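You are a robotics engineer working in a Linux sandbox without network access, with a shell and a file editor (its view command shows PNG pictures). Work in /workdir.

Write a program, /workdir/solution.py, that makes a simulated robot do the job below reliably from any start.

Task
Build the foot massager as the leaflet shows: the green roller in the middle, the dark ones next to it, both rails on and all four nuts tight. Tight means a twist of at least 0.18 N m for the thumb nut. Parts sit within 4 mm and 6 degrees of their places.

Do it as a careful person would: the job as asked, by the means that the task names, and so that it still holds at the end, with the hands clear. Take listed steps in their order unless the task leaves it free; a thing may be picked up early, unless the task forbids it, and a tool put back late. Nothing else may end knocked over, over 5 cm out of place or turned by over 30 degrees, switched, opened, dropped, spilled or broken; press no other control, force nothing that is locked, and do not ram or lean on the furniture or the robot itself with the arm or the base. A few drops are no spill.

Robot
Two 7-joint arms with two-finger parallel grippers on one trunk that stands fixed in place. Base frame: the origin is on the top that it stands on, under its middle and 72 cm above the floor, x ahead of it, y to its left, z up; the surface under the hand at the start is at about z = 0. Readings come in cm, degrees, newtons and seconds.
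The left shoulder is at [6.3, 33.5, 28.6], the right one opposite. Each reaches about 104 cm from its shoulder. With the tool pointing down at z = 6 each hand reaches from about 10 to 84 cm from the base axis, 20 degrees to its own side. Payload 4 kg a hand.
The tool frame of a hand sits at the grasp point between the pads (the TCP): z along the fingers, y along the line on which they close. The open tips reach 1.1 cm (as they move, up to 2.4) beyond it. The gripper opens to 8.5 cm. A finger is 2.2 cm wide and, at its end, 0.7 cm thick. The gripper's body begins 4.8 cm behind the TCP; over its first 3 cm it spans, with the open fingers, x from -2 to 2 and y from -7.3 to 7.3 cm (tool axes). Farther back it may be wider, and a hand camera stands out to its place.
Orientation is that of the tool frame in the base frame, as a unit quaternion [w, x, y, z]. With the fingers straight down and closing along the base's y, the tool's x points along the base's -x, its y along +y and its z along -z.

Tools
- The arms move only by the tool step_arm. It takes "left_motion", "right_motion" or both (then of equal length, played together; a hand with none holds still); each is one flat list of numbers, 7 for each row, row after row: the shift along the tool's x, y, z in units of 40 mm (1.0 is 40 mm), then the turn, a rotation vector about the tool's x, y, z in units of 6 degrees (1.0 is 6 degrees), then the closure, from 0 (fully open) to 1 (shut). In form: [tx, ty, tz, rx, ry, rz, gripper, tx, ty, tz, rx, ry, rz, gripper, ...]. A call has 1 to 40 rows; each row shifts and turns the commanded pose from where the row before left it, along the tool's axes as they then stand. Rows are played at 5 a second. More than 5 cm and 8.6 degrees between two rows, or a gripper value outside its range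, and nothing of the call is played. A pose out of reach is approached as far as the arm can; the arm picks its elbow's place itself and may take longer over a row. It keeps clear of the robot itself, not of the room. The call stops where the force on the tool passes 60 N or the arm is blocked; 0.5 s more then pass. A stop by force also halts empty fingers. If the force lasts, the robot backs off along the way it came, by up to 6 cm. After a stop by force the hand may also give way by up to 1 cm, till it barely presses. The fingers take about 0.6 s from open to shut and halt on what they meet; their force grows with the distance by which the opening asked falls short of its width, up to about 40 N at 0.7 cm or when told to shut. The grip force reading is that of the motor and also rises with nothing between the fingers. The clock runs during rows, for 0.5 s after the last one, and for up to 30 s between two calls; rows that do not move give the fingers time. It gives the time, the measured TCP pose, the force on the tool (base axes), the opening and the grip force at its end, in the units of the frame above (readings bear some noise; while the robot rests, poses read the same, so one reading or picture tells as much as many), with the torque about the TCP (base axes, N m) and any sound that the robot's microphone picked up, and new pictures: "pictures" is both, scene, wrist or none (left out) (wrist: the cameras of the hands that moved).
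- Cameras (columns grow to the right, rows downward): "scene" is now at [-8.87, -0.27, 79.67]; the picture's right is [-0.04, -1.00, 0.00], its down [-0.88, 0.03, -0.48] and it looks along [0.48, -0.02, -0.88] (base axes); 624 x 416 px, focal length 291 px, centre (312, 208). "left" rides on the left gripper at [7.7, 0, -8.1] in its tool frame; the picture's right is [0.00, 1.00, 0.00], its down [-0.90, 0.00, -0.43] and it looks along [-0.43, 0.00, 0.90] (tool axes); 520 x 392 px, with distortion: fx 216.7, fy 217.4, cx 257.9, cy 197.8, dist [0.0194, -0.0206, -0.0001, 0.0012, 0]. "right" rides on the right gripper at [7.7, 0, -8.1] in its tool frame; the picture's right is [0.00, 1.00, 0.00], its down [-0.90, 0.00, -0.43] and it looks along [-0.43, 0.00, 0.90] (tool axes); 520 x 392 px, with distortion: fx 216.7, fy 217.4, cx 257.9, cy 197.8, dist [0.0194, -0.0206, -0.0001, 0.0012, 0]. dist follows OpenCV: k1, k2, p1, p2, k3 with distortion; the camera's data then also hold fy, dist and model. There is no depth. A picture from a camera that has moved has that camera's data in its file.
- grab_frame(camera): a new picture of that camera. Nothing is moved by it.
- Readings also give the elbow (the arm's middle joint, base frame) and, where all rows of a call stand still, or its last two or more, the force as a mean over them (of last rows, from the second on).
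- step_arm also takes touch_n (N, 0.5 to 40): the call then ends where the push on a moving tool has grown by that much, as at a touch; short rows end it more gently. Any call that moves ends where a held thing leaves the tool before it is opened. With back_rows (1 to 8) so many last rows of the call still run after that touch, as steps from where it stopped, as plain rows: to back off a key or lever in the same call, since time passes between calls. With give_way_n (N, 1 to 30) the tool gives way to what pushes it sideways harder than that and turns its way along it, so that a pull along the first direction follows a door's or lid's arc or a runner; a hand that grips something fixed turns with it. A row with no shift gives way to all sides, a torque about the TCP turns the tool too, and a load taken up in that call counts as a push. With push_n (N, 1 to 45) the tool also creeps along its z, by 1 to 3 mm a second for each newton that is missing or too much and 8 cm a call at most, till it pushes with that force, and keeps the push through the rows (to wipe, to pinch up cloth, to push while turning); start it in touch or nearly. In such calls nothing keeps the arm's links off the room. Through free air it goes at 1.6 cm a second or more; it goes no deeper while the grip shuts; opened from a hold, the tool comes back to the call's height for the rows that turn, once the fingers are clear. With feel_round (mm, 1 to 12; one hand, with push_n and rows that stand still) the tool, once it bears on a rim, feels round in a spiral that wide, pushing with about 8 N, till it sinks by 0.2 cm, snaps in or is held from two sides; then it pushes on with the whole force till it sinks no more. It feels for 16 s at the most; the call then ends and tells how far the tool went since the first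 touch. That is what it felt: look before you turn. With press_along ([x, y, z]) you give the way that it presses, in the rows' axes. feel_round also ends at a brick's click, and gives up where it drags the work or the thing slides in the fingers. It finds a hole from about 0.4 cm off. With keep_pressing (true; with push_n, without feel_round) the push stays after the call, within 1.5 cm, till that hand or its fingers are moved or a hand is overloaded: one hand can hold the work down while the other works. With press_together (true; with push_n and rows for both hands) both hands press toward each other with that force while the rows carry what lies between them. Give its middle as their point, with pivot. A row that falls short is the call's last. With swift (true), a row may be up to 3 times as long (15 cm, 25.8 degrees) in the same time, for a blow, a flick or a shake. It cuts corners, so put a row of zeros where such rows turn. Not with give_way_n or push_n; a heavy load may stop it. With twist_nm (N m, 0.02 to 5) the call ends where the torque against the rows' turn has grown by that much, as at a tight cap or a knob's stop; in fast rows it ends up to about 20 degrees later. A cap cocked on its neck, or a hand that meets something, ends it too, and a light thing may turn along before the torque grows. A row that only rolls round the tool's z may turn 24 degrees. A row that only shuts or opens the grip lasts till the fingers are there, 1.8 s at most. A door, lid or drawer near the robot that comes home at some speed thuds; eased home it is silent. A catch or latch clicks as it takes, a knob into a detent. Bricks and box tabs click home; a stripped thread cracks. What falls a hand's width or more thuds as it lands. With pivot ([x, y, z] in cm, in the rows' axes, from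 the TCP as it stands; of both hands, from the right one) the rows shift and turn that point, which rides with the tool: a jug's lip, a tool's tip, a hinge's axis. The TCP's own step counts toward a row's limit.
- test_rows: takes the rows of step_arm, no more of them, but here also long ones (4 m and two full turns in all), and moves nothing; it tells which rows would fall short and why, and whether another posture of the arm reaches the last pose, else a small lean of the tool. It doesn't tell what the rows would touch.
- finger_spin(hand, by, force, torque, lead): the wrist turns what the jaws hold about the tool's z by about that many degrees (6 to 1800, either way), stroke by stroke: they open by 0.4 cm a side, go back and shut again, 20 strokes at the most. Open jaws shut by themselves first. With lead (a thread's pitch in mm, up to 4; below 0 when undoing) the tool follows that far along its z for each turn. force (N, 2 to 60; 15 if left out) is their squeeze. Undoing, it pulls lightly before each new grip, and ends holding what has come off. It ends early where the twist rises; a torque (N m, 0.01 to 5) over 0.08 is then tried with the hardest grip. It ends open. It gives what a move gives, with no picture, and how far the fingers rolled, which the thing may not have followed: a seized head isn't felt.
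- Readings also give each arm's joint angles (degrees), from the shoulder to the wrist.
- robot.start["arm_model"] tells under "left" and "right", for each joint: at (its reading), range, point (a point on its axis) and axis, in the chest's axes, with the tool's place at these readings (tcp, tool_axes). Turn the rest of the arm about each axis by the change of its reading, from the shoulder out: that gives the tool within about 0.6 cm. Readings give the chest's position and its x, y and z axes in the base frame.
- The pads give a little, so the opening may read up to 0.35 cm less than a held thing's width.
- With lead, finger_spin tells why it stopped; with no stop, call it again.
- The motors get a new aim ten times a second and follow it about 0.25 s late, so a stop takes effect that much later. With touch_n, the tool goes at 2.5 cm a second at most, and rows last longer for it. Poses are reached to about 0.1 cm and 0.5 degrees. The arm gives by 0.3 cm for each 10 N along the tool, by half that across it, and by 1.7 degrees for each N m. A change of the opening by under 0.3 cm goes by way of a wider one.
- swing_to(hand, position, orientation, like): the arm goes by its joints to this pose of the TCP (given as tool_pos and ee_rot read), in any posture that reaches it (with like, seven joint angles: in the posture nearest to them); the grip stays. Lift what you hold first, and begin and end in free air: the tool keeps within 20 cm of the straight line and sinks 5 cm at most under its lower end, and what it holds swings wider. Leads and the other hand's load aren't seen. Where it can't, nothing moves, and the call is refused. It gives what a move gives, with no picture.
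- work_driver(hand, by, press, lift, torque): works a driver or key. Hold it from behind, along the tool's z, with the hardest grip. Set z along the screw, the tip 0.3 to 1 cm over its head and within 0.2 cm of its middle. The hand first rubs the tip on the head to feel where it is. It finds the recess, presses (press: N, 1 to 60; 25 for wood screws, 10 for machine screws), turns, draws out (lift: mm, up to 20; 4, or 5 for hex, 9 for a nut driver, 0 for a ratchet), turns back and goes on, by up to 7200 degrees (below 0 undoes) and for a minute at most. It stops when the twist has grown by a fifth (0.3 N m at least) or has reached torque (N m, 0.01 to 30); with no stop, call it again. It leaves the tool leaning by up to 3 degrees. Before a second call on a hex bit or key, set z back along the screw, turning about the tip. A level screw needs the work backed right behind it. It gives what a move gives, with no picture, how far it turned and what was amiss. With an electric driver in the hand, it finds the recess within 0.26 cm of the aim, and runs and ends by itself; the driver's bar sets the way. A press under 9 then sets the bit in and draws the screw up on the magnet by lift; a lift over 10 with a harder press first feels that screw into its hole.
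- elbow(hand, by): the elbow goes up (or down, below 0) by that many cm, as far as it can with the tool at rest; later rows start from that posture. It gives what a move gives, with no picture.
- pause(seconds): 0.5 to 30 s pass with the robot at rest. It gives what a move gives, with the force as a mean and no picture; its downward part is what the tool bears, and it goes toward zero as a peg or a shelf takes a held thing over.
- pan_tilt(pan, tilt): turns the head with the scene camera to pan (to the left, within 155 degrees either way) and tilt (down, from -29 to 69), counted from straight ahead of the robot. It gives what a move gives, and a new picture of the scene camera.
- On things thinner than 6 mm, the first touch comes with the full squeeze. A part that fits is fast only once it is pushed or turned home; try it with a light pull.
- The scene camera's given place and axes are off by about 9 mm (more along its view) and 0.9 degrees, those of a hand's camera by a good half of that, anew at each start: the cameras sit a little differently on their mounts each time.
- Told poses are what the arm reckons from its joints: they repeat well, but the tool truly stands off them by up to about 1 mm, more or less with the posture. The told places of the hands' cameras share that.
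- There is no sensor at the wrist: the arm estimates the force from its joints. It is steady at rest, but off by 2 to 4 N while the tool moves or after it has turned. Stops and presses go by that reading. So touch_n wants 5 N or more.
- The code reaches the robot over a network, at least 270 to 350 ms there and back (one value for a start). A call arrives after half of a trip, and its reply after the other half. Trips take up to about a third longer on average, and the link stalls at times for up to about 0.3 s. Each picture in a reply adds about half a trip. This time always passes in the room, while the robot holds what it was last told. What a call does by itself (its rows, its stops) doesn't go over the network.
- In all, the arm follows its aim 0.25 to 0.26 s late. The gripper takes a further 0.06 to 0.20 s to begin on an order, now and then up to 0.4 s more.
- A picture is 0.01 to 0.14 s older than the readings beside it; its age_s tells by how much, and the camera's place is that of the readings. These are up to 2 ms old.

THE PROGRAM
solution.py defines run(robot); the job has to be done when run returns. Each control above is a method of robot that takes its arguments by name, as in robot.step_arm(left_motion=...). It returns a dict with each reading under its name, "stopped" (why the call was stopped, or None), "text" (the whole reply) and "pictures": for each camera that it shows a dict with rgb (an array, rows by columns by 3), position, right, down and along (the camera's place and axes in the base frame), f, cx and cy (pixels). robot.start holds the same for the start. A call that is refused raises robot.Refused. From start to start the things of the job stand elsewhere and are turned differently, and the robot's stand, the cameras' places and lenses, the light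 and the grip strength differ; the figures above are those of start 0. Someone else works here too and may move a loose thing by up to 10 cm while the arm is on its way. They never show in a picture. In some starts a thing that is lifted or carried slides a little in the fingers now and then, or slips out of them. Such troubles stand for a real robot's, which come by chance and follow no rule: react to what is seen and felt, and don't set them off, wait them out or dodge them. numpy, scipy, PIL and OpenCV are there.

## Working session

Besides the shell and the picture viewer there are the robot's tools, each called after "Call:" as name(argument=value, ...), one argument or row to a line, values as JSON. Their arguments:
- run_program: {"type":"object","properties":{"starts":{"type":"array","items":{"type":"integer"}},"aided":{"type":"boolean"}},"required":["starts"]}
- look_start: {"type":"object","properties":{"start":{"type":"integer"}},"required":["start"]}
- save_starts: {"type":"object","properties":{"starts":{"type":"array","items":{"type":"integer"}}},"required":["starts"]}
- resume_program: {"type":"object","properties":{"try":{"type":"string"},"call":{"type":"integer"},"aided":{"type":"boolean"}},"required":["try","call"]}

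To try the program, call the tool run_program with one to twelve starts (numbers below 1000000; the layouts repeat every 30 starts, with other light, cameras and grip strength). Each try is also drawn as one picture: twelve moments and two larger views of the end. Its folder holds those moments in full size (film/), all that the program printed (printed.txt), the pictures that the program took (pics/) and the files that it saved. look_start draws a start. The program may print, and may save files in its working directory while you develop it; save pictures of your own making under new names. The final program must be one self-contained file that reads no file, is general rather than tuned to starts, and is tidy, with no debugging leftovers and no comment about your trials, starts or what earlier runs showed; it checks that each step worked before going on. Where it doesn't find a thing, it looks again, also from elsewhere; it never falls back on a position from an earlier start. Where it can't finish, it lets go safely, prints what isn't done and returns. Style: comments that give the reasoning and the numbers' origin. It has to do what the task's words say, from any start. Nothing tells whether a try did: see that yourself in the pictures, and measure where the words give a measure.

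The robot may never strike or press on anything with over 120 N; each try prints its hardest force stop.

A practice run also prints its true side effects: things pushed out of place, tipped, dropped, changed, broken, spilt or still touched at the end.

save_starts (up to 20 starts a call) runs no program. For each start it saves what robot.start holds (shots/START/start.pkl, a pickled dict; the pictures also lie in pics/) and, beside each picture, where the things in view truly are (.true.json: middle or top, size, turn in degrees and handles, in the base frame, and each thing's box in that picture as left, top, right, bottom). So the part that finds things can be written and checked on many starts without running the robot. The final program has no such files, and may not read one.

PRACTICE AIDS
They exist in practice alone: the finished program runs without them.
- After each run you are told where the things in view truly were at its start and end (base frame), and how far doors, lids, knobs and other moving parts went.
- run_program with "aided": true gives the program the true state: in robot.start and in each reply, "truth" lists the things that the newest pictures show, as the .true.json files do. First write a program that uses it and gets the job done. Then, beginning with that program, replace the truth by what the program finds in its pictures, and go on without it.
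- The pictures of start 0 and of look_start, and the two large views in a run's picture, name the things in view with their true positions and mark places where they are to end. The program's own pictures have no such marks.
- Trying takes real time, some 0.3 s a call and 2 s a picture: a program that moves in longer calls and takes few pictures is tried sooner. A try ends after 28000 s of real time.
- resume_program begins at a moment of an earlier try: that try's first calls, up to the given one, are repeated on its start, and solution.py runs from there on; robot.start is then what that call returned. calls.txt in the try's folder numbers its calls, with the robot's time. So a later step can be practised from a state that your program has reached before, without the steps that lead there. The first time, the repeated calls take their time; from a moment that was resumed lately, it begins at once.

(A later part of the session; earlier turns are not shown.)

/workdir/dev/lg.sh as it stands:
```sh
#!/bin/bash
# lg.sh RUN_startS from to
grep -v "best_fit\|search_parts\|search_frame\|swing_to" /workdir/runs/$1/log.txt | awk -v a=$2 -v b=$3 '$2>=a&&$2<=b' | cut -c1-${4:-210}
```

Call:
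run_program(
  starts=[69,74,121,123,127,131,139,144],
  aided=true,
)

```text
start 69: the program ran to its end; ended at 1542 s after 388 calls; force stops 1, the hardest at 64 N; side effects: none; picture: runs/023_start69/film.png
truly, at the start (base frame, cm): massager frame middle [28.5, 0.0, 3.5], turned -90.0 degrees; ribbed roller middle [35.0, 34.4, 2.9], turned -90.0 degrees; toothed roller middle [35.0, 28.2, 2.9], turned -90.0 degrees; ribbed roller middle [35.0, 22.0, 2.9], turned -90.0 degrees; cover rail middle [31.0, 41.5, 2.2], turned 0.0 degrees; toothed roller middle [35.0, -22.0, 2.9], turned -90.0 degrees; jade roller middle [35.0, -28.2, 2.9], turned -90.0 degrees; cover rail middle [36.6, -35.3, 1.3], turned 179.0 degrees; thumb nut middle [21.0, 23.0, 1.4], turned -90.0 degrees; thumb nut middle [21.0, 31.0, 1.4], turned -90.0 degrees; thumb nut middle [26.9, -17.0, 0.9], turned 141.0 degrees; thumb nut middle [20.7, -25.8, 1.4], turned 79.0 degrees; odds and ends drawer middle [62.7, -13.8, 30.4], slid to 0.0 (shut 0.0, open 9.0); spare batteries drawer middle [62.7, -13.8, 37.0], slid to 0.0 (shut 0.0, open 9.0); rubber bands drawer middle [62.7, -4.6, 30.4], slid to 0.0 (shut 0.0, open 9.0); flat batteries drawer middle [62.7, 13.8, 30.4], slid to 0.0 (shut 0.0, open 9.0)
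truly, at the end (base frame, cm): massager frame middle [28.5, 0.0, 3.5], turned -90.0 degrees; ribbed roller middle [28.6, 5.7, 4.0], turned -90.0 degrees; toothed roller middle [28.6, 11.2, 4.0], turned -90.0 degrees; ribbed roller middle [28.6, -5.5, 4.0], turned -90.0 degrees; cover rail middle [36.0, 0.0, 5.3], turned -90.0 degrees; toothed roller middle [28.4, -11.2, 4.0], turned -90.0 degrees; jade roller middle [28.5, 0.1, 4.0], turned -90.0 degrees; cover rail middle [21.0, 0.0, 5.3], turned -90.0 degrees; thumb nut middle [21.1, 8.4, 7.2], turned -68.0 degrees; thumb nut middle [35.9, 8.4, 7.2], turned -78.0 degrees; thumb nut middle [30.8, -8.4, 2.8], turned 179.0 degrees; thumb nut middle [35.9, -8.4, 7.2], turned 33.0 degrees; flat batteries drawer middle [62.7, 13.8, 30.4], slid to 0.0 (shut 0.0, open 9.0); odds and ends drawer middle [62.7, -13.8, 30.4], slid to 0.0 (shut 0.0, open 9.0); coat buttons drawer middle [62.7, 13.8, 37.0], slid to 0.0 (shut 0.0, open 9.0); spare batteries drawer middle [62.7, -13.8, 37.0], slid to 0.0 (shut 0.0, open 9.0)
truly, parts that move: odds and ends drawer slides from 0 (shut) to 90 (open) mm: 0 at the start, 0 to 0 on the way, 0 at the end; spare batteries drawer slides from 0 (shut) to 90 (open) mm: 0 at the start, 0 to 0 on the way, 0 at the end; rubber bands drawer slides from 0 (shut) to 90 (open) mm: 0 at the start, 0 to 0 on the way, 0 at the end; flat batteries drawer slides from 0 (shut) to 90 (open) mm: 0 at the start, 0 to 0 on the way, 0 at the end; coat buttons drawer slides from 0 (shut) to 90 (open) mm: 0 at the start, 0 to 0 on the way, 0 at the end; spare pegs drawer slides from 0 (shut) to 90 (open) mm: 0 at the start, 0 to 0 on the way, 0 at the end; hose washers drawer slides from 0 (shut) to 90 (open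) mm: 0 at the start, 0 to 0 on the way, 0 at the end; tap washers drawer slides from 0 (shut) to 90 (open) mm: 0 at the start, 0 to 0 on the way, 0 at the end
161 Trying again: the ribbed slipped out of the fingers.
314 Trying again: the rail slipped out of the fingers.
519 Trying again: the nut slipped out of the fingers.
586 Trying again: the nut slipped out of the fingers.
710 Trying again: the fingers did not close on the nut as they should.
798 Trying again: the fingers did not close on the nut as they should.
1151 Trying again: no loose nut is to be seen.
1185 Trying again: no loose nut is to be seen.
1218 Trying again: no loose nut is to be seen.
1254 Trying again: no loose nut is to be seen.
1289 Trying again: no loose nut is to be seen.
1321 Trying again: no loose nut is to be seen.
1357 Trying again: no loose nut is to be seen.
1420 Trying again: the fingers met something on their way to the nut.
1462 Trying again: no loose nut is to be seen.
1535 Trying again: the left arm stopped: stopped in row 3 (left hand): the force on the tool passed its limit at 64 N (the readings are from after the stop); the commanded pose is now the measured one.
1542 Not done: put on and tighten a nut.

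start 74: the program ran to its end; ended at 941 s after 279 calls; force stops 0; side effects: none; picture: runs/023_start74/film.png
truly, at the start (base frame, cm): massager frame middle [36.9, 4.2, 3.5], turned -89.0 degrees; ribbed roller middle [40.0, 39.4, 2.9], turned -90.0 degrees; toothed roller middle [40.0, 33.2, 2.9], turned -90.0 degrees; ribbed roller middle [40.0, 27.0, 2.9], turned -90.0 degrees; cover rail middle [38.4, 46.0, 2.2], turned 2.0 degrees; toothed roller middle [40.0, -17.0, 2.9], turned -90.0 degrees; jade roller middle [40.0, -23.2, 2.9], turned -90.0 degrees; cover rail middle [40.7, -40.1, 1.5], turned 83.0 degrees; thumb nut middle [26.0, 28.0, 1.4], turned -90.0 degrees; thumb nut middle [26.0, 36.0, 1.4], turned -90.0 degrees; thumb nut middle [28.1, -16.8, 1.4], turned -36.0 degrees; thumb nut middle [26.5, -21.7, 1.4], turned -11.0 degrees; green roller tray middle [36.0, 36.5, 1.6], turned -90.0 degrees; rubber bands drawer middle [67.7, 0.4, 30.4], slid to 0.0 (shut 0.0, open 9.0); odds and ends drawer middle [67.7, -8.8, 30.4], slid to 0.0 (shut 0.0, open 9.0); hose washers drawer middle [67.7, 0.4, 37.0], slid to 0.0 (shut 0.0, open 9.0)
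truly, at the end (base frame, cm): massager frame middle [36.9, 4.2, 3.5], turned -89.0 degrees; ribbed roller middle [37.0, -1.4, 4.0], turned -89.0 degrees; toothed roller middle [36.9, 15.3, 4.0], turned -89.0 degrees; ribbed roller middle [36.9, 9.7, 4.0], turned -89.0 degrees; cover rail middle [44.4, 4.2, 5.3], turned -89.0 degrees; toothed roller middle [37.1, -7.1, 4.0], turned -89.0 degrees; jade roller middle [37.0, 4.1, 4.0], turned -89.0 degrees; cover rail middle [29.5, 4.1, 5.3], turned -89.0 degrees; thumb nut middle [29.6, -4.3, 7.2], turned -155.0 degrees; thumb nut middle [29.4, 12.5, 7.2], turned -89.0 degrees; thumb nut middle [44.4, -4.1, 7.2], turned -100.0 degrees; thumb nut middle [44.2, 12.7, 7.2], turned 114.0 degrees; flat batteries drawer middle [67.7, 18.8, 30.4], slid to 0.0 (shut 0.0, open 9.0); green spares tray middle [36.0, -26.5, 1.6], turned -90.0 degrees; green roller tray middle [36.0, 36.5, 1.6], turned -90.0 degrees; coat buttons drawer middle [67.7, 18.8, 37.0], slid to 0.0 (shut 0.0, open 9.0)
truly, parts that move: rubber bands drawer slides from 0 (shut) to 90 (open) mm: 0 at the start, 0 to 0 on the way, 0 at the end; odds and ends drawer slides from 0 (shut) to 90 (open) mm: 0 at the start, 0 to 0 on the way, 0 at the end; hose washers drawer slides from 0 (shut) to 90 (open) mm: 0 at the start, 0 to 0 on the way, 0 at the end; flat batteries drawer slides from 0 (shut) to 90 (open) mm: 0 at the start, 0 to 0 on the way, 0 at the end; coat buttons drawer slides from 0 (shut) to 90 (open) mm: 0 at the start, 0 to 0 on the way, 0 at the end; spare pegs drawer slides from 0 (shut) to 90 (open) mm: 0 at the start, 0 to 0 on the way, 0 at the end; spare batteries drawer slides from 0 (shut) to 90 (open) mm: 0 at the start, 0 to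 0 on the way, 0 at the end
152 Trying again: the ribbed slipped out of the fingers.
276 Trying again: the toothed slipped out of the fingers.
390 Trying again: the rail slipped out of the fingers.
650 Trying again: the nut slipped out of the fingers.
732 Trying again: the nut slipped out of the fingers.
940 The foot massager is built.

start 121: the program ran to its end; ended at 793 s after 273 calls; force stops 0; side effects: none; picture: runs/023_start121/film.png
truly, at the start (base frame, cm): massager frame middle [28.1, -0.1, 3.5], turned -88.0 degrees; ribbed roller middle [35.0, 34.4, 2.9], turned -90.0 degrees; toothed roller middle [35.0, 28.2, 2.9], turned -90.0 degrees; ribbed roller middle [35.0, 22.0, 2.9], turned -90.0 degrees; cover rail middle [31.0, 41.5, 2.2], turned 0.0 degrees; toothed roller middle [35.0, -22.0, 2.9], turned -90.0 degrees; jade roller middle [35.0, -28.2, 2.9], turned -90.0 degrees; cover rail middle [37.6, -44.0, 1.5], turned -113.0 degrees; thumb nut middle [21.0, 23.0, 1.4], turned -90.0 degrees; thumb nut middle [21.0, 31.0, 1.4], turned -90.0 degrees; thumb nut middle [19.6, -16.8, 1.1], turned 124.0 degrees; thumb nut middle [19.9, -36.0, 1.4], turned -16.0 degrees; odds and ends drawer middle [62.7, -13.8, 30.4], slid to 0.0 (shut 0.0, open 9.0); rubber bands drawer middle [62.7, -4.6, 30.4], slid to 0.0 (shut 0.0, open 9.0); hose washers drawer middle [62.7, -4.6, 37.0], slid to 0.0 (shut 0.0, open 9.0); flat batteries drawer middle [62.7, 13.8, 30.4], slid to 0.0 (shut 0.0, open 9.0)
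truly, at the end (base frame, cm): massager frame middle [28.1, 0.0, 3.5], turned -88.0 degrees; ribbed roller middle [28.4, -5.6, 4.0], turned -88.0 degrees; toothed roller middle [28.6, -11.2, 4.0], turned -88.0 degrees; ribbed roller middle [28.0, 5.6, 4.0], turned -88.0 degrees; cover rail middle [35.6, 0.2, 5.3], turned -88.0 degrees; toothed roller middle [27.8, 11.1, 4.0], turned -88.0 degrees; jade roller middle [28.2, 0.0, 4.0], turned -88.0 degrees; cover rail middle [20.7, -0.3, 5.3], turned 92.0 degrees; thumb nut middle [35.2, 8.6, 7.2], turned -109.0 degrees; thumb nut middle [21.1, -8.7, 7.2], turned -67.0 degrees; thumb nut middle [20.4, 8.1, 7.2], turned -155.0 degrees; thumb nut middle [35.9, -8.1, 7.2], turned 46.0 degrees; flat batteries drawer middle [62.7, 13.8, 30.4], slid to 0.0 (shut 0.0, open 9.0); odds and ends drawer middle [62.7, -13.8, 30.4], slid to 0.0 (shut 0.0, open 9.0); coat buttons drawer middle [62.7, 13.8, 37.0], slid to 0.0 (shut 0.0, open 9.0); spare batteries drawer middle [62.7, -13.8, 37.0], slid to 0.0 (shut 0.0, open 9.0)
truly, parts that move: odds and ends drawer slides from 0 (shut) to 90 (open) mm: 0 at the start, 0 to 0 on the way, 0 at the end; rubber bands drawer slides from 0 (shut) to 90 (open) mm: 0 at the start, 0 to 0 on the way, 0 at the end; hose washers drawer slides from 0 (shut) to 90 (open) mm: 0 at the start, 0 to 0 on the way, 0 at the end; flat batteries drawer slides from 0 (shut) to 90 (open) mm: 0 at the start, 0 to 0 on the way, 0 at the end; coat buttons drawer slides from 0 (shut) to 90 (open) mm: 0 at the start, 0 to 0 on the way, 0 at the end; spare pegs drawer slides from 0 (shut) to 90 (open) mm: 0 at the start, 0 to 0 on the way, 0 at the end; tap washers drawer slides from 0 (shut) to 90 (open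) mm: 0 at the start, 0 to 0 on the way, 0 at the end; spare batteries drawer slides from 0 (shut) to 90 (open) mm: 0 at the start, 0 to 0 on the way, 0 at the end
123 Trying again: the ribbed slipped out of the fingers.
242 Trying again: the toothed slipped out of the fingers.
613 Trying again: the nut slipped out of the fingers.
688 Trying again: the nut slipped out of the fingers.
792 The foot massager is built.

start 123: the program ran to its end; ended at 1934 s after 430 calls; force stops 0; side effects: none; picture: runs/023_start123/film.png
truly, at the start (base frame, cm): massager frame middle [27.1, -0.6, 3.5], turned -82.0 degrees; ribbed roller middle [35.0, 34.4, 2.9], turned -90.0 degrees; toothed roller middle [35.0, 28.2, 2.9], turned -90.0 degrees; ribbed roller middle [35.0, 22.0, 2.9], turned -90.0 degrees; cover rail middle [24.5, 43.3, 1.8], turned 173.0 degrees; toothed roller middle [35.0, -22.0, 2.9], turned -90.0 degrees; jade roller middle [35.0, -28.2, 2.9], turned -90.0 degrees; cover rail middle [29.4, -48.6, 1.1], turned 161.0 degrees; thumb nut middle [21.0, 23.0, 1.4], turned -90.0 degrees; thumb nut middle [21.0, 31.0, 1.4], turned -90.0 degrees; thumb nut middle [18.7, -22.4, 1.4], turned -11.0 degrees; thumb nut middle [25.2, -34.8, 1.4], turned -11.0 degrees; hose washers drawer middle [62.7, -4.6, 37.0], slid to 0.0 (shut 0.0, open 9.0); odds and ends drawer middle [62.7, -13.8, 30.4], slid to 0.0 (shut 0.0, open 9.0); rubber bands drawer middle [62.7, -4.6, 30.4], slid to 0.0 (shut 0.0, open 9.0); flat batteries drawer middle [62.7, 13.8, 30.4], slid to 0.0 (shut 0.0, open 9.0)
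truly, at the end (base frame, cm): massager frame middle [28.8, -0.8, 3.5], turned -75.0 degrees; ribbed roller middle [30.3, -6.2, 4.0], turned -75.0 degrees; toothed roller middle [25.9, 10.0, 4.0], turned -75.0 degrees; ribbed roller middle [27.4, 4.6, 4.0], turned -75.0 degrees; cover rail middle [21.7, -2.8, 5.3], turned -75.0 degrees; toothed roller middle [31.8, -11.6, 4.0], turned -75.0 degrees; jade roller middle [28.9, -0.8, 4.0], turned -75.0 degrees; cover rail middle [36.0, 1.2, 5.3], turned -75.0 degrees; thumb nut middle [38.2, -6.9, 7.2], turned -153.0 degrees; thumb nut middle [33.7, 9.3, 7.2], turned -116.0 degrees; thumb nut middle [27.2, -9.9, 2.7], turned 0.0 degrees; thumb nut middle [23.9, -10.9, 7.2], turned -54.0 degrees; flat batteries drawer middle [62.7, 13.8, 30.4], slid to 0.0 (shut 0.0, open 9.0); odds and ends drawer middle [62.7, -13.8, 30.4], slid to 0.0 (shut 0.0, open 9.0); coat buttons drawer middle [62.7, 13.8, 37.0], slid to 0.0 (shut 0.0, open 9.0); spare batteries drawer middle [62.7, -13.8, 37.0], slid to 0.0 (shut 0.0, open 9.0)
truly, parts that move: hose washers drawer slides from 0 (shut) to 90 (open) mm: 0 at the start, 0 to 0 on the way, -0 at the end; odds and ends drawer slides from 0 (shut) to 90 (open) mm: 0 at the start, 0 to 0 on the way, 0 at the end; rubber bands drawer slides from 0 (shut) to 90 (open) mm: 0 at the start, 0 to 0 on the way, -0 at the end; flat batteries drawer slides from 0 (shut) to 90 (open) mm: 0 at the start, 0 to 0 on the way, 0 at the end; coat buttons drawer slides from 0 (shut) to 90 (open) mm: 0 at the start, 0 to 0 on the way, 0 at the end; spare pegs drawer slides from 0 (shut) to 90 (open) mm: 0 at the start, 0 to 0 on the way, -0 at the end; tap washers drawer slides from 0 (shut) to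 90 (open) mm: 0 at the start, 0 to 0 on the way, 0 at the end; spare batteries drawer slides from 0 (shut) to 90 (open) mm: 0 at the start, 0 to 0 on the way, 0 at the end
94 Trying again: the jade slipped out of the fingers.
174 Trying again: the ribbed slipped out of the fingers.
458 Trying again: the rail is not where it seemed to be.
545 Trying again: the rail slipped out of the fingers.
740 Trying again: the nut slipped out of the fingers.
858 Trying again: the fingers met something on their way to the nut.
894 Trying again: the nut is not where it seemed to be.
1112 Trying again: the left arm stopped: stopped in row 9 (left hand): the arm was blocked (forearm on something outside); the commanded pose is now the measured one.
1203 Trying again: the nut is not where it seemed to be.
1366 Trying again: the fingers met something on their way to the nut.
1428 Trying again: the nut is not where it seemed to be.
1572 Trying again: the fingers met something on their way to the nut.
1635 Trying again: the nut is not where it seemed to be.
1794 Trying again: the fingers met something on their way to the nut.
1836 Trying again: no loose nut is to be seen.
1868 Trying again: no loose nut is to be seen.
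1919 Trying again: the nut is not where it seemed to be.
1933 Not done: put on and tighten a nut.

start 127: the program ran to its end; ended at 765 s after 267 calls; force stops 0; side effects: none; picture: runs/023_start127/film.png
truly, at the start (base frame, cm): massager frame middle [32.8, -0.2, 3.5], turned -89.0 degrees; ribbed roller middle [40.0, 34.4, 2.9], turned -90.0 degrees; toothed roller middle [40.0, 28.2, 2.9], turned -90.0 degrees; ribbed roller middle [40.0, 22.0, 2.9], turned -90.0 degrees; cover rail middle [36.0, 41.5, 2.2], turned 0.0 degrees; toothed roller middle [39.4, -16.9, 1.7], turned -90.0 degrees; jade roller middle [40.0, -28.2, 2.9], turned -90.0 degrees; cover rail middle [31.7, -48.3, 1.1], turned 17.0 degrees; thumb nut middle [26.0, 23.0, 1.4], turned -90.0 degrees; thumb nut middle [26.0, 31.0, 1.4], turned -90.0 degrees; thumb nut middle [28.6, -25.9, 1.4], turned 32.0 degrees; thumb nut middle [24.7, -37.9, 1.4], turned 91.0 degrees; rubber bands drawer middle [67.7, -4.6, 30.4], slid to 0.0 (shut 0.0, open 9.0); odds and ends drawer middle [67.7, -13.8, 30.4], slid to 0.0 (shut 0.0, open 9.0); hose washers drawer middle [67.7, -4.6, 37.0], slid to 0.0 (shut 0.0, open 9.0); spare batteries drawer middle [67.7, -13.8, 37.0], slid to 0.0 (shut 0.0, open 9.0)
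truly, at the end (base frame, cm): massager frame middle [32.8, -0.2, 3.5], turned -89.0 degrees; ribbed roller middle [32.8, 5.4, 4.0], turned -89.0 degrees; toothed roller middle [33.1, -11.4, 4.0], turned -89.0 degrees; ribbed roller middle [33.0, -5.8, 4.0], turned -89.0 degrees; cover rail middle [40.3, 0.0, 5.3], turned -89.0 degrees; toothed roller middle [32.7, 11.0, 4.0], turned -89.0 degrees; jade roller middle [32.9, -0.2, 4.0], turned -89.0 degrees; cover rail middle [25.3, -0.3, 5.3], turned -89.0 degrees; thumb nut middle [40.0, 8.4, 7.2], turned -111.0 degrees; thumb nut middle [40.3, -8.4, 7.2], turned -155.0 degrees; thumb nut middle [25.2, 8.1, 7.2], turned 67.0 degrees; thumb nut middle [25.6, -8.7, 7.2], turned 158.0 degrees; green roller tray middle [36.0, 31.5, 1.6], turned -90.0 degrees; green spares tray middle [36.0, -31.5, 1.6], turned -90.0 degrees; odds and ends drawer middle [67.7, -13.8, 30.4], slid to 0.0 (shut 0.0, open 9.0); flat batteries drawer middle [67.7, 13.8, 30.4], slid to 0.0 (shut 0.0, open 9.0)
truly, parts that move: rubber bands drawer slides from 0 (shut) to 90 (open) mm: 0 at the start, 0 to 0 on the way, 0 at the end; odds and ends drawer slides from 0 (shut) to 90 (open) mm: 0 at the start, 0 to 0 on the way, 0 at the end; hose washers drawer slides from 0 (shut) to 90 (open) mm: 0 at the start, 0 to 0 on the way, 0 at the end; spare batteries drawer slides from 0 (shut) to 90 (open) mm: 0 at the start, 0 to 0 on the way, 0 at the end; flat batteries drawer slides from 0 (shut) to 90 (open) mm: 0 at the start, 0 to 0 on the way, 0 at the end; coat buttons drawer slides from 0 (shut) to 90 (open) mm: 0 at the start, 0 to 0 on the way, 0 at the end; spare pegs drawer slides from 0 (shut) to 90 (open) mm: 0 at the start, 0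 to 0 on the way, 0 at the end
188 Trying again: the toothed slipped out of the fingers.
322 Trying again: the rail slipped out of the fingers.
553 Trying again: the nut slipped out of the fingers.
630 Trying again: the nut slipped out of the fingers.
764 The foot massager is built.

start 131: the program ran to its end; ended at 1201 s after 349 calls; force stops 0; side effects: none; picture: runs/023_start131/film.png
truly, at the start (base frame, cm): massager frame middle [28.4, -0.1, 3.5], turned -64.0 degrees; ribbed roller middle [35.0, 34.4, 2.9], turned -90.0 degrees; toothed roller middle [35.0, 28.2, 2.9], turned -90.0 degrees; ribbed roller middle [35.0, 22.0, 2.9], turned -90.0 degrees; cover rail middle [31.0, 41.5, 2.2], turned 0.0 degrees; toothed roller middle [35.0, -22.0, 2.9], turned -90.0 degrees; jade roller middle [35.0, -28.2, 2.9], turned -90.0 degrees; cover rail middle [27.9, -49.3, 1.1], turned -25.0 degrees; thumb nut middle [21.0, 23.0, 1.4], turned -90.0 degrees; thumb nut middle [21.0, 31.0, 1.4], turned -90.0 degrees; thumb nut middle [18.6, -25.0, 1.4], turned -54.0 degrees; thumb nut middle [25.7, -34.6, 1.4], turned 81.0 degrees; odds and ends drawer middle [62.7, -13.8, 30.4], slid to 0.0 (shut 0.0, open 9.0); rubber bands drawer middle [62.7, -4.6, 30.4], slid to 0.0 (shut 0.0, open 9.0); spare batteries drawer middle [62.7, -13.8, 37.0], slid to 0.0 (shut 0.0, open 9.0); hose washers drawer middle [62.7, -4.6, 37.0], slid to 0.0 (shut 0.0, open 9.0)
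truly, at the end (base frame, cm): massager frame middle [28.5, -0.1, 3.5], turned -64.0 degrees; ribbed roller middle [31.0, -5.2, 4.0], turned -64.0 degrees; toothed roller middle [23.7, 10.0, 4.0], turned -64.0 degrees; ribbed roller middle [26.1, 5.0, 4.0], turned -64.0 degrees; cover rail middle [35.2, 3.1, 5.3], turned -64.0 degrees; toothed roller middle [33.4, -10.2, 4.0], turned -64.0 degrees; jade roller middle [28.5, -0.1, 4.0], turned -64.0 degrees; cover rail middle [21.8, -3.3, 5.3], turned 116.0 degrees; thumb nut middle [38.8, -4.4, 6.6], turned -41.0 degrees; thumb nut middle [31.5, 10.7, 7.2], turned -42.0 degrees; thumb nut middle [25.4, -10.9, 7.2], turned -42.0 degrees; thumb nut middle [28.8, 9.5, 2.8], turned -154.0 degrees; odds and ends drawer middle [62.7, -13.8, 30.4], slid to 0.0 (shut 0.0, open 9.0); spare batteries drawer middle [62.7, -13.8, 37.0], slid to 0.0 (shut 0.0, open 9.0); flat batteries drawer middle [62.7, 13.8, 30.4], slid to 0.0 (shut 0.0, open 9.0); coat buttons drawer middle [62.7, 13.8, 37.0], slid to 0.0 (shut 0.0, open 9.0)
truly, parts that move: odds and ends drawer slides from 0 (shut) to 90 (open) mm: 0 at the start, 0 to 0 on the way, 0 at the end; rubber bands drawer slides from 0 (shut) to 90 (open) mm: 0 at the start, 0 to 0 on the way, 0 at the end; spare batteries drawer slides from 0 (shut) to 90 (open) mm: 0 at the start, 0 to 0 on the way, 0 at the end; hose washers drawer slides from 0 (shut) to 90 (open) mm: 0 at the start, 0 to 0 on the way, 0 at the end; flat batteries drawer slides from 0 (shut) to 90 (open) mm: 0 at the start, 0 to 0 on the way, 0 at the end; coat buttons drawer slides from 0 (shut) to 90 (open) mm: 0 at the start, 0 to 0 on the way, 0 at the end; spare pegs drawer slides from 0 (shut)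 to 90 (open) mm: 0 at the start, 0 to 0 on the way, 0 at the end; tap washers drawer slides from 0 (shut) to 90 (open) mm: 0 at the start, 0 to 0 on the way, 0 at the end
88 Trying again: the jade slipped out of the fingers.
166 Trying again: the ribbed slipped out of the fingers.
304 Trying again: the toothed slipped out of the fingers.
538 Trying again: the nut slipped out of the fingers.
588 Trying again: the nut slipped out of the fingers.
625 Trying again: the nut is not where it seemed to be.
905 Trying again: no loose nut is to be seen.
938 Trying again: no loose nut is to be seen.
968 Trying again: no loose nut is to be seen.
998 Trying again: no loose nut is to be seen.
1026 Trying again: no loose nut is to be seen.
1055 Trying again: no loose nut is to be seen.
1085 Trying again: no loose nut is to be seen.
1115 Trying again: no loose nut is to be seen.
1145 Trying again: the nut is not where it seemed to be.
1193 Trying again: no loose nut is to be seen.
1201 Not done: put on and tighten a nut.

start 139: the program ran to its end; ended at 1707 s after 410 calls; force stops 0; side effects: none; picture: runs/023_start139/film.png
truly, at the start (base frame, cm): massager frame middle [31.8, -0.9, 3.5], turned -111.0 degrees; ribbed roller middle [40.0, 34.4, 2.9], turned -90.0 degrees; toothed roller middle [40.0, 28.2, 2.9], turned -90.0 degrees; ribbed roller middle [40.0, 22.0, 2.9], turned -90.0 degrees; cover rail middle [36.0, 41.5, 2.2], turned 0.0 degrees; toothed roller middle [40.0, -22.0, 2.9], turned -90.0 degrees; jade roller middle [46.1, -34.7, 2.6], turned -53.0 degrees; cover rail middle [41.2, -46.8, 0.5], turned 178.0 degrees; thumb nut middle [23.2, 20.7, 1.4], turned 135.0 degrees; thumb nut middle [26.0, 31.0, 1.4], turned -90.0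 degrees; thumb nut middle [25.4, -25.0, 1.4], turned 75.0 degrees; thumb nut middle [31.3, -40.4, 1.4], turned 72.0 degrees; spare batteries drawer middle [67.7, -13.8, 37.0], slid to 0.0 (shut 0.0, open 9.0); odds and ends drawer middle [67.7, -13.8, 30.4], slid to 0.0 (shut 0.0, open 9.0); green roller tray middle [36.0, 31.5, 1.6], turned -90.0 degrees; hose washers drawer middle [67.7, -4.6, 37.0], slid to 0.0 (shut 0.0, open 9.0)
truly, at the end (base frame, cm): massager frame middle [31.9, -1.0, 3.5], turned -111.0 degrees; ribbed roller middle [33.9, 4.2, 4.0], turned -111.0 degrees; toothed roller middle [27.9, -11.4, 4.0], turned -111.0 degrees; ribbed roller middle [29.8, -6.2, 4.0], turned -111.0 degrees; cover rail middle [38.8, -3.7, 5.3], turned -111.0 degrees; toothed roller middle [35.9, 9.4, 4.0], turned -111.0 degrees; jade roller middle [31.8, -1.0, 4.0], turned -111.0 degrees; cover rail middle [24.9, 1.7, 5.3], turned -111.0 degrees; thumb nut middle [41.8, 4.2, 7.2], turned 54.0 degrees; thumb nut middle [28.0, 9.5, 7.2], turned -63.0 degrees; thumb nut middle [26.6, -1.8, 2.8], turned -17.0 degrees; thumb nut middle [35.7, -11.5, 7.2], turned 65.0 degrees; green roller tray middle [36.0, 31.5, 1.6], turned -90.0 degrees; green spares tray middle [36.0, -31.5, 1.6], turned -90.0 degrees; flat batteries drawer middle [67.7, 13.8, 30.4], slid to 0.0 (shut 0.0, open 9.0); odds and ends drawer middle [67.7, -13.8, 30.4], slid to 0.0 (shut 0.0, open 9.0)
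truly, parts that move: spare batteries drawer slides from 0 (shut) to 90 (open) mm: 0 at the start, 0 to 0 on the way, 0 at the end; odds and ends drawer slides from 0 (shut) to 90 (open) mm: 0 at the start, 0 to 0 on the way, 0 at the end; hose washers drawer slides from 0 (shut) to 90 (open) mm: 0 at the start, 0 to 0 on the way, 0 at the end; flat batteries drawer slides from 0 (shut) to 90 (open) mm: 0 at the start, 0 to 0 on the way, 0 at the end; coat buttons drawer slides from 0 (shut) to 90 (open) mm: 0 at the start, 0 to 0 on the way, 0 at the end; spare pegs drawer slides from 0 (shut) to 90 (open) mm: 0 at the start, 0 to 0 on the way, 0 at the end; rubber bands drawer slides from 0 (shut) to 90 (open) mm: 0 at the start, 0 to 0 on the way, -0 at the end
191 Trying again: the toothed slipped out of the fingers.
430 Trying again: the rail slipped out of the fingers.
564 Trying again: the nut slipped out of the fingers.
666 Trying again: the fingers met something on their way to the nut.
786 Trying again: the nut is not where it seemed to be.
943 Trying again: the nut is not where it seemed to be.
1106 Trying again: the fingers met something on their way to the nut.
1243 Trying again: the fingers met something on their way to the nut.
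1294 Trying again: no loose nut is to be seen.
1403 Trying again: the fingers met something on their way to the nut.
1470 Trying again: the nut is not where it seemed to be.
1516 Trying again: no loose nut is to be seen.
1580 Trying again: the nut is not where it seemed to be.
1643 Trying again: the nut is not where it seemed to be.
1698 Trying again: no loose nut is to be seen.
1706 Not done: put on and tighten a nut.

start 144: the program ran to its end; ended at 672 s after 238 calls; force stops 0; side effects: none; picture: runs/023_start144/film.png
truly, at the start (base frame, cm): massager frame middle [29.3, -1.6, 3.5], turned -85.0 degrees; ribbed roller middle [35.0, 34.4, 2.9], turned -90.0 degrees; toothed roller middle [35.0, 28.2, 2.9], turned -90.0 degrees; ribbed roller middle [35.0, 22.0, 2.9], turned -90.0 degrees; cover rail middle [31.0, 41.5, 2.2], turned 0.0 degrees; toothed roller middle [35.0, -22.0, 2.9], turned -90.0 degrees; jade roller middle [35.0, -28.2, 2.9], turned -90.0 degrees; cover rail middle [40.4, -39.3, 1.8], turned 20.0 degrees; thumb nut middle [21.0, 23.0, 1.4], turned -90.0 degrees; thumb nut middle [21.0, 31.0, 1.4], turned -90.0 degrees; thumb nut middle [21.0, -23.0, 1.4], turned -90.0 degrees; thumb nut middle [23.4, -28.1, 1.4], turned -138.0 degrees; spare batteries drawer middle [62.7, -13.8, 37.0], slid to 0.0 (shut 0.0, open 9.0); odds and ends drawer middle [62.7, -13.8, 30.4], slid to 0.0 (shut 0.0, open 9.0); hose washers drawer middle [62.7, -4.6, 37.0], slid to 0.0 (shut 0.0, open 9.0); rubber bands drawer middle [62.7, -4.6, 30.4], slid to 0.0 (shut 0.0, open 9.0)
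truly, at the end (base frame, cm): massager frame middle [29.4, -1.7, 3.5], turned -85.0 degrees; ribbed roller middle [30.0, -7.3, 4.0], turned 95.0 degrees; toothed roller middle [28.4, 9.4, 4.0], turned -85.0 degrees; ribbed roller middle [28.9, 3.9, 4.0], turned -85.0 degrees; cover rail middle [36.8, -1.0, 5.3], turned -85.0 degrees; toothed roller middle [30.5, -12.9, 4.0], turned -85.0 degrees; jade roller middle [29.4, -1.7, 4.0], turned -85.0 degrees; cover rail middle [22.0, -2.3, 5.3], turned 95.0 degrees; thumb nut middle [37.5, -9.4, 7.2], turned -151.0 degrees; thumb nut middle [21.2, 6.0, 7.2], turned -61.0 degrees; thumb nut middle [36.0, 7.4, 7.2], turned -16.0 degrees; thumb nut middle [22.8, -10.7, 7.2], turned -152.0 degrees; flat batteries drawer middle [62.7, 13.8, 30.4], slid to 0.0 (shut 0.0, open 9.0); coat buttons drawer middle [62.7, 13.8, 37.0], slid to 0.0 (shut 0.0, open 9.0); odds and ends drawer middle [62.7, -13.8, 30.4], slid to 0.0 (shut 0.0, open 9.0); spare batteries drawer middle [62.7, -13.8, 37.0], slid to 0.0 (shut 0.0, open 9.0)
truly, parts that move: spare batteries drawer slides from 0 (shut) to 90 (open) mm: 0 at the start, 0 to 0 on the way, 0 at the end; odds and ends drawer slides from 0 (shut) to 90 (open) mm: 0 at the start, 0 to 0 on the way, 0 at the end; hose washers drawer slides from 0 (shut) to 90 (open) mm: 0 at the start, 0 to 0 on the way, 0 at the end; rubber bands drawer slides from 0 (shut) to 90 (open) mm: 0 at the start, 0 to 0 on the way, 0 at the end; flat batteries drawer slides from 0 (shut) to 90 (open) mm: 0 at the start, 0 to 0 on the way, 0 at the end; coat buttons drawer slides from 0 (shut) to 90 (open) mm: 0 at the start, 0 to 0 on the way, 0 at the end; spare pegs drawer slides from 0 (shut) to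 90 (open) mm: 0 at the start, 0 to 0 on the way, 0 at the end
116 Trying again: the ribbed slipped out of the fingers.
297 Trying again: the rail slipped out of the fingers.
672 The foot massager is built.
```

```bash
cd /workdir; for f in runs/*/log.txt; do if grep -q "slipped out" $f && ! grep -q INJECT $f; then echo "== $f"; grep -B7 "slipped out" $f | grep -v "best_fit\|plan" | cut -c1-190; fi; done | head -50; echo; for s in 69 123 131 139 74 121 127; do echo "-- $s"; grep "FELL" runs/023_start$s/log.txt | tail -2 | cut -c1-150; done
```

```text
== runs/017_start11/log.txt
 151  362.5   fit_loose [nut [v49 v50]] -> <21.07 23.01 1.42 h0.0 s0.0> TRUE [21.0, 23.0, 1.4] y-90.0 t0
 153  367.1   feel [ right] -> 0.00 <21.07 23.01 3.53 f75.0 l0> at <21.00 23.02 3.52 f75.3 l0>
 154  368.3   set_fingers [ right 0] -> None 2.53
 155  369.9  PRINT Trying again: the nut slipped out of the fingers.
== runs/019_start49/log.txt
 137  355.0   fit_loose [rail [v43 v44 v45]] -> <41.18 -46.67 0.46 h177.8 s1.6> TRUE [41.2, -46.8, 0.5] y178.0 t0
 139  364.1   feel [ right] -> 0.00 <44.11 -47.33 2.73 f-1.7 l14> at <44.03 -47.38 2.81 f-1.5 l14>
 140  365.4   set_fingers [ right 0] -> None 2.09
 142  373.1   CALL step_arm {'pictures': 'wrist'} stopped in row 24 (right hand): the held thing left the tool; the commanded pose is now the measured one {'stopped in row 24 (right hand)': 
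 142  373.1  PRINT Trying again: the rail slipped out of the fingers.
== runs/021_start76/log.txt
 204  522.0  > mount_nut [] real 550 cpu 78
 207  530.8   fit_loose [nut [v70 v71]] -> <23.06 -38.10 1.33 h-0.0 s0.0> TRUE [23.1, -38.1, 1.4] y164.0 t0
 209  535.4   feel [ right] -> 0.00 <23.69 -38.27 3.34 f-15.0 l18> at <23.57 -38.31 3.35 f-15.0 l18>
 210  536.9   set_fingers [ right 0] -> None 2.6
 211  538.6  PRINT Trying again: the nut slipped out of the fingers.

-- 69
 185  518.6    FELL <32.51 -3.98 11.41 f-33.9 l0> TRUE [30.8, -8.5, 2.8] y179.0 t90
 201  585.7    FELL <28.23 9.93 11.41 f38.6 l0> TRUE [33.6, 15.2, 1.2] y-14.0 t90
-- 123
 178  545.4   FELL <29.73 32.86 16.69 f-25.1 l15> TRUE [26.3, 31.2, 3.6] y154.0 t12
 240  739.9    FELL <28.25 -6.68 11.56 f11.3 l18> TRUE [35.6, -7.8, 7.2] y-150.0 t0
-- 131
 192  538.4    FELL <21.05 22.96 11.01 f74.8 l0> TRUE [20.1, 19.8, 1.7] y52.0 t163
 204  588.1    FELL <33.58 6.48 11.65 f25.8 l0> TRUE [28.7, 9.5, 2.8] y-154.0 t90
-- 139
 160  429.6   FELL <28.54 3.33 11.15 f69.3 l0> TRUE [27.6, 0.5, 6.2] y-111.0 t0
 205  564.0    FELL <26.31 4.84 11.70 f-21.7 l0> TRUE [26.6, -1.8, 2.8] y-17.0 t90
-- 74
 210  649.5    FELL <35.60 -6.26 11.24 f-35.7 l0> TRUE [44.4, -4.1, 7.2] y-100.0 t0
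 224  732.2    FELL <30.99 -2.57 11.48 f17.5 l12> TRUE [32.9, -4.4, 4.7] y10.0 t26
-- 121
 208  612.6    FELL <35.50 -3.84 10.86 f1.7 l0> TRUE [35.4, -3.9, 6.6] y-150.0 t0
 236  688.0    FELL <36.44 -3.76 11.47 f1.9 l24> TRUE [34.9, -5.5, 6.6] y-15.0 t0
-- 127
 185  552.7    FELL <40.04 -4.14 11.62 f1.0 l0> TRUE [40.3, -4.1, 6.6] y-156.0 t0
 214  630.5    FELL <40.49 -3.89 11.81 f0.8 l6> TRUE [40.0, -4.2, 6.6] y30.0 t0
```

View /workdir/runs/023_start123/film.png

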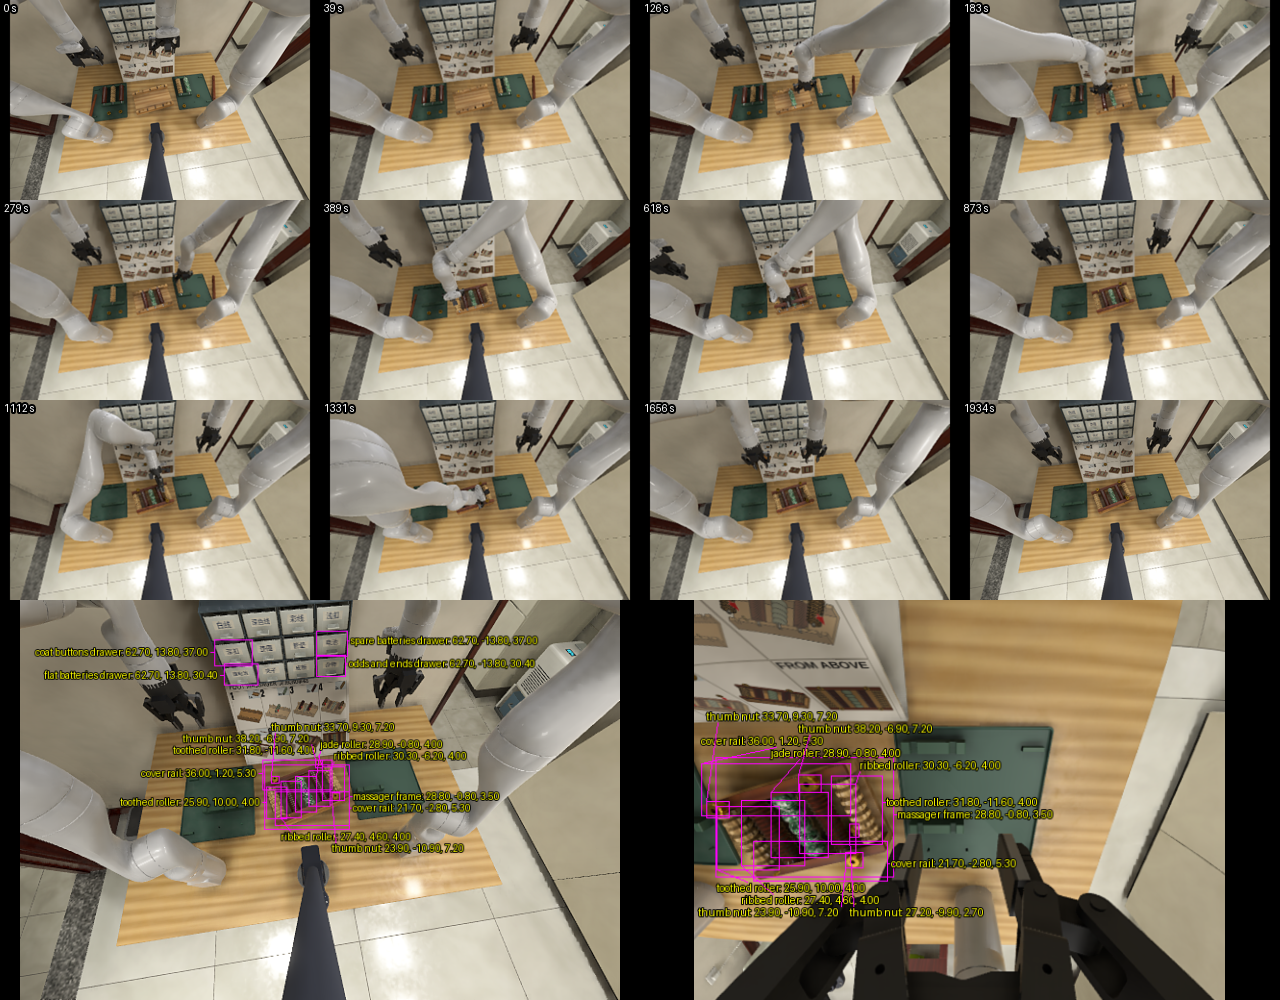

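```bash
cd /workdir && dev/lg.sh 023_start123 1085 1113 260; grep -h " plan \[" runs/023_start123/log.txt runs/023_start139/log.txt runs/023_start69/log.txt | grep -o "gap-[0-9.]*" | sort | uniq -c | sort -k2 | tr '\n' ' '; echo; echo "negative gaps in normal runs (last plan before a grip):"; for f in runs/02[0-2]_*/log.txt runs/01[6-9]_*/log.txt; do awk -v f=$f '/ plan \[/{p=$0} /set_fingers \[ (left|right) 0\]/{ if (p ~ /gap-/) {match(p,/gap-[0-9.]*/); print f, substr(p,RSTART,RLENGTH), $NF}; p="" }' $f; done; dev/lg.sh 023_start69 1500 1536 260
```

```text
 302 1111.7   CALL step_arm {'pictures': 'wrist'} stopped in row 9 (left hand): the arm was blocked (forearm on something outside); the commanded pose is now the measured one {'the left forearm leant on something, up to 60 N': '', 'stops so far': 1, 'stopped i
 302 1111.7  PRINT Trying again: the left arm stopped: stopped in row 9 (left hand): the arm was blocked (forearm on something outside); the commanded pose is now the measured one.
 302 1111.7  > clear_up [] real 1414 cpu 403
      1 gap-0.03       1 gap-0.04       1 gap-0.05       1 gap-0.06       1 gap-0.07       2 gap-0.09       1 gap-0.13       1 gap-0.14       1 gap-0.15       1 gap-0.16       1 gap-0.24       2 gap-0.30       1 gap-0.32       2 gap-0.37       1 gap-0.39       1 gap-0.42       1 gap-0.51       1 gap-0.52       2 gap-0.53       1 gap-0.55       2 gap-0.56       1 gap-0.61       1 gap-0.66       1 gap-0.68       1 gap-0.84       1 gap-0.88       1 gap-0.89       1 gap-0.99       1 gap-1.17       1 gap-1.43 
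negative gaps in normal runs (last plan before a grip):
runs/020_start88/log.txt gap-0.02 3.44
 384 1513.8   fit_loose [nut [v280 v281 v282]] -> <30.56 -8.55 2.48 h89.1 s83.9> TRUE [30.8, -8.5, 2.8] y179.0 t90
 384 1513.8   plan [ nut [[1 -1]] [left]] -> 55.6 left <31.88 -6.78 3.66 f-28.6 l64> grip[ -2.1   0.    1.4   0.  -48.    0. ] w3.3 gap-0.84 
 385 1534.8   CALL step_arm {'pictures': 'wrist'} stopped in row 3 (left hand): the force on the tool passed its limit at 64 N (the readings are from after the stop); the commanded pose is now the measured one {'stops so far': '1, the hardest at 64 N', 'stoppe
 385 1534.8  PRINT Trying again: the left arm stopped: stopped in row 3 (left hand): the force on the tool passed its limit at 64 N (the readings are from after the stop); the commanded pose is now the measured one.
 385 1534.8  > clear_up [] real 1943 cpu 551
```

```bash
cd /workdir && dev/lg.sh 023_start123 1040 1100 200 | tail -8; sed -n 298,302p runs/023_start123/joints.txt | cut -c1-220; grep -m1 "leaflet <" runs/023_start123/log.txt | grep -o "leaflet <.*"; sed -n 383,385p runs/023_start69/joints.txt | cut -c1-220; echo; grep "PRINT\|END\|> survey\|> mount_nut" runs/023_start69/log.txt | tail -22 | cut -c1-110
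```

```text
 299 1040.0   fit_loose [nut [v136 v137]] -> <26.59 -9.80 5.25 h-90.9 s89.8> TRUE [25.4, -9.6, 2.7] y-5.0 t52
 299 1040.0   plan [ nut [[-1 -1]] [left]] -> 20.1 left <26.60 -9.80 8.15 f-0.9 l0> grip[ 2.9  0.   0.   0.  90.   0. ] w4.0 gap0.10 
 300 1060.0   fit_loose [nut [v136 v137 v138]] -> <26.35 -10.31 4.29 h-170.6 s76.3> TRUE [25.4, -9.6, 2.7] y-5.0 t52
 300 1060.0   plan [ nut [[-1 -1]] [left]] -> 10.7 left <26.10 -9.10 6.76 f-81.0 l34> grip[ 2.1  0.   1.8  0.  42.  -0. ] w3.3 gap0.12 
 301 1077.4   fit_loose [nut [v136 v137 v138 v139]] -> <25.36 -9.57 2.85 h130.4 s58.5> TRUE [25.4, -9.6, 2.7] y-5.0 t52
 301 1077.4   plan [ nut [[-1 -1]] [left]] -> 59.0 left <27.36 -9.68 4.08 f-75.8 l57> grip[ 1.4  0.   1.9 -0.  24.   0. ] w4.0 gap-0.99 
298 step_arm ([34.75, -6.22, 18.35], [23.7, 42.8, -53.5, 85.6, 34.4, 71.4, -7.4], 6.52, [-1.3, 2.2, -0.3]) None
299 step_arm ([27.47, -10.19, 14.78], [33.6, 44.8, -51.9, 89.5, 36.3, 66.1, -18.9], 4.0, [-4.0, 1.1, -0.3]) None
300 step_arm ([26.66, -9.77, 14.71], [43.4, 36.4, -32.4, 93.3, 21.8, 57.0, -82.1], 4.0, [-2.9, 2.6, -0.8]) None
301 step_arm ([25.44, -5.59, 12.19], [51.6, 22.9, -1.2, 137.4, 52.1, -18.3, -26.2], 3.32, [-1.7, 1.9, 1.6]) None
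302 step_arm ([31.03, -7.65, 9.97], [38.8, 54.9, 4.3, 77.5, 141.8, -82.9, -122.9], 4.0, [-2.7, 3.4, 3.1]) stopped in row 9 (left hand): the arm was blocked (forearm on something outside); the commanded pose is now the me
leaflet <46.00 0.00 0.00 h0.0 s0.0>
383 step_arm ([30.67, -9.75, 11.44], [36.9, 49.7, -48.3, 85.8, 41.7, 69.9, -4.8], 4.04, [-1.6, 0.6, -0.8]) None
384 step_arm ([31.71, -1.7, 8.25], [-11.3, 62.0, -38.8, 139.0, 49.4, -34.7, -56.1], 3.76, [16.8, -18.4, 38.4]) None
385 step_arm ([31.0, -1.68, 8.06], [-28.1, 88.7, -78.0, 124.3, 72.1, 25.0, -72.4], 3.64, [3.2, -1.2, 3.7]) stopped in row 3 (left hand): the force on the tool passed its limit at 64 N (the readings are from after the sto

 337 1218.3   > survey [ nut] real 1488 cpu 388
 343 1254.0  PRINT Trying again: no loose nut is to be seen.
 343 1254.0  > mount_nut [] real 1530 cpu 405
 343 1254.0   > survey [ nut] real 1530 cpu 405
 349 1288.9  PRINT Trying again: no loose nut is to be seen.
 349 1288.9  > mount_nut [] real 1569 cpu 420
 349 1288.9   > survey [ nut] real 1569 cpu 420
 355 1321.0  PRINT Trying again: no loose nut is to be seen.
 355 1321.0  > mount_nut [] real 1611 cpu 436
 355 1321.0   > survey [ nut] real 1611 cpu 436
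 361 1356.8  PRINT Trying again: no loose nut is to be seen.
 361 1356.8  > mount_nut [] real 1651 cpu 449
 361 1356.8   > survey [ nut] real 1651 cpu 449
 368 1419.5  PRINT Trying again: the fingers met something on their way to the nut.
 372 1431.2  > mount_nut [] real 1751 cpu 488
 372 1431.2   > survey [ nut] real 1751 cpu 488
 378 1461.7  PRINT Trying again: no loose nut is to be seen.
 378 1461.7  > mount_nut [] real 1802 cpu 506
 378 1461.7   > survey [ nut] real 1802 cpu 506
 385 1534.8  PRINT Trying again: the left arm stopped: stopped in row 3 (left hand): the force on the tool pas
 388 1541.8  PRINT Not done: put on and tighten a nut.
 388 1541.8  END real 1958 cpu 551
```

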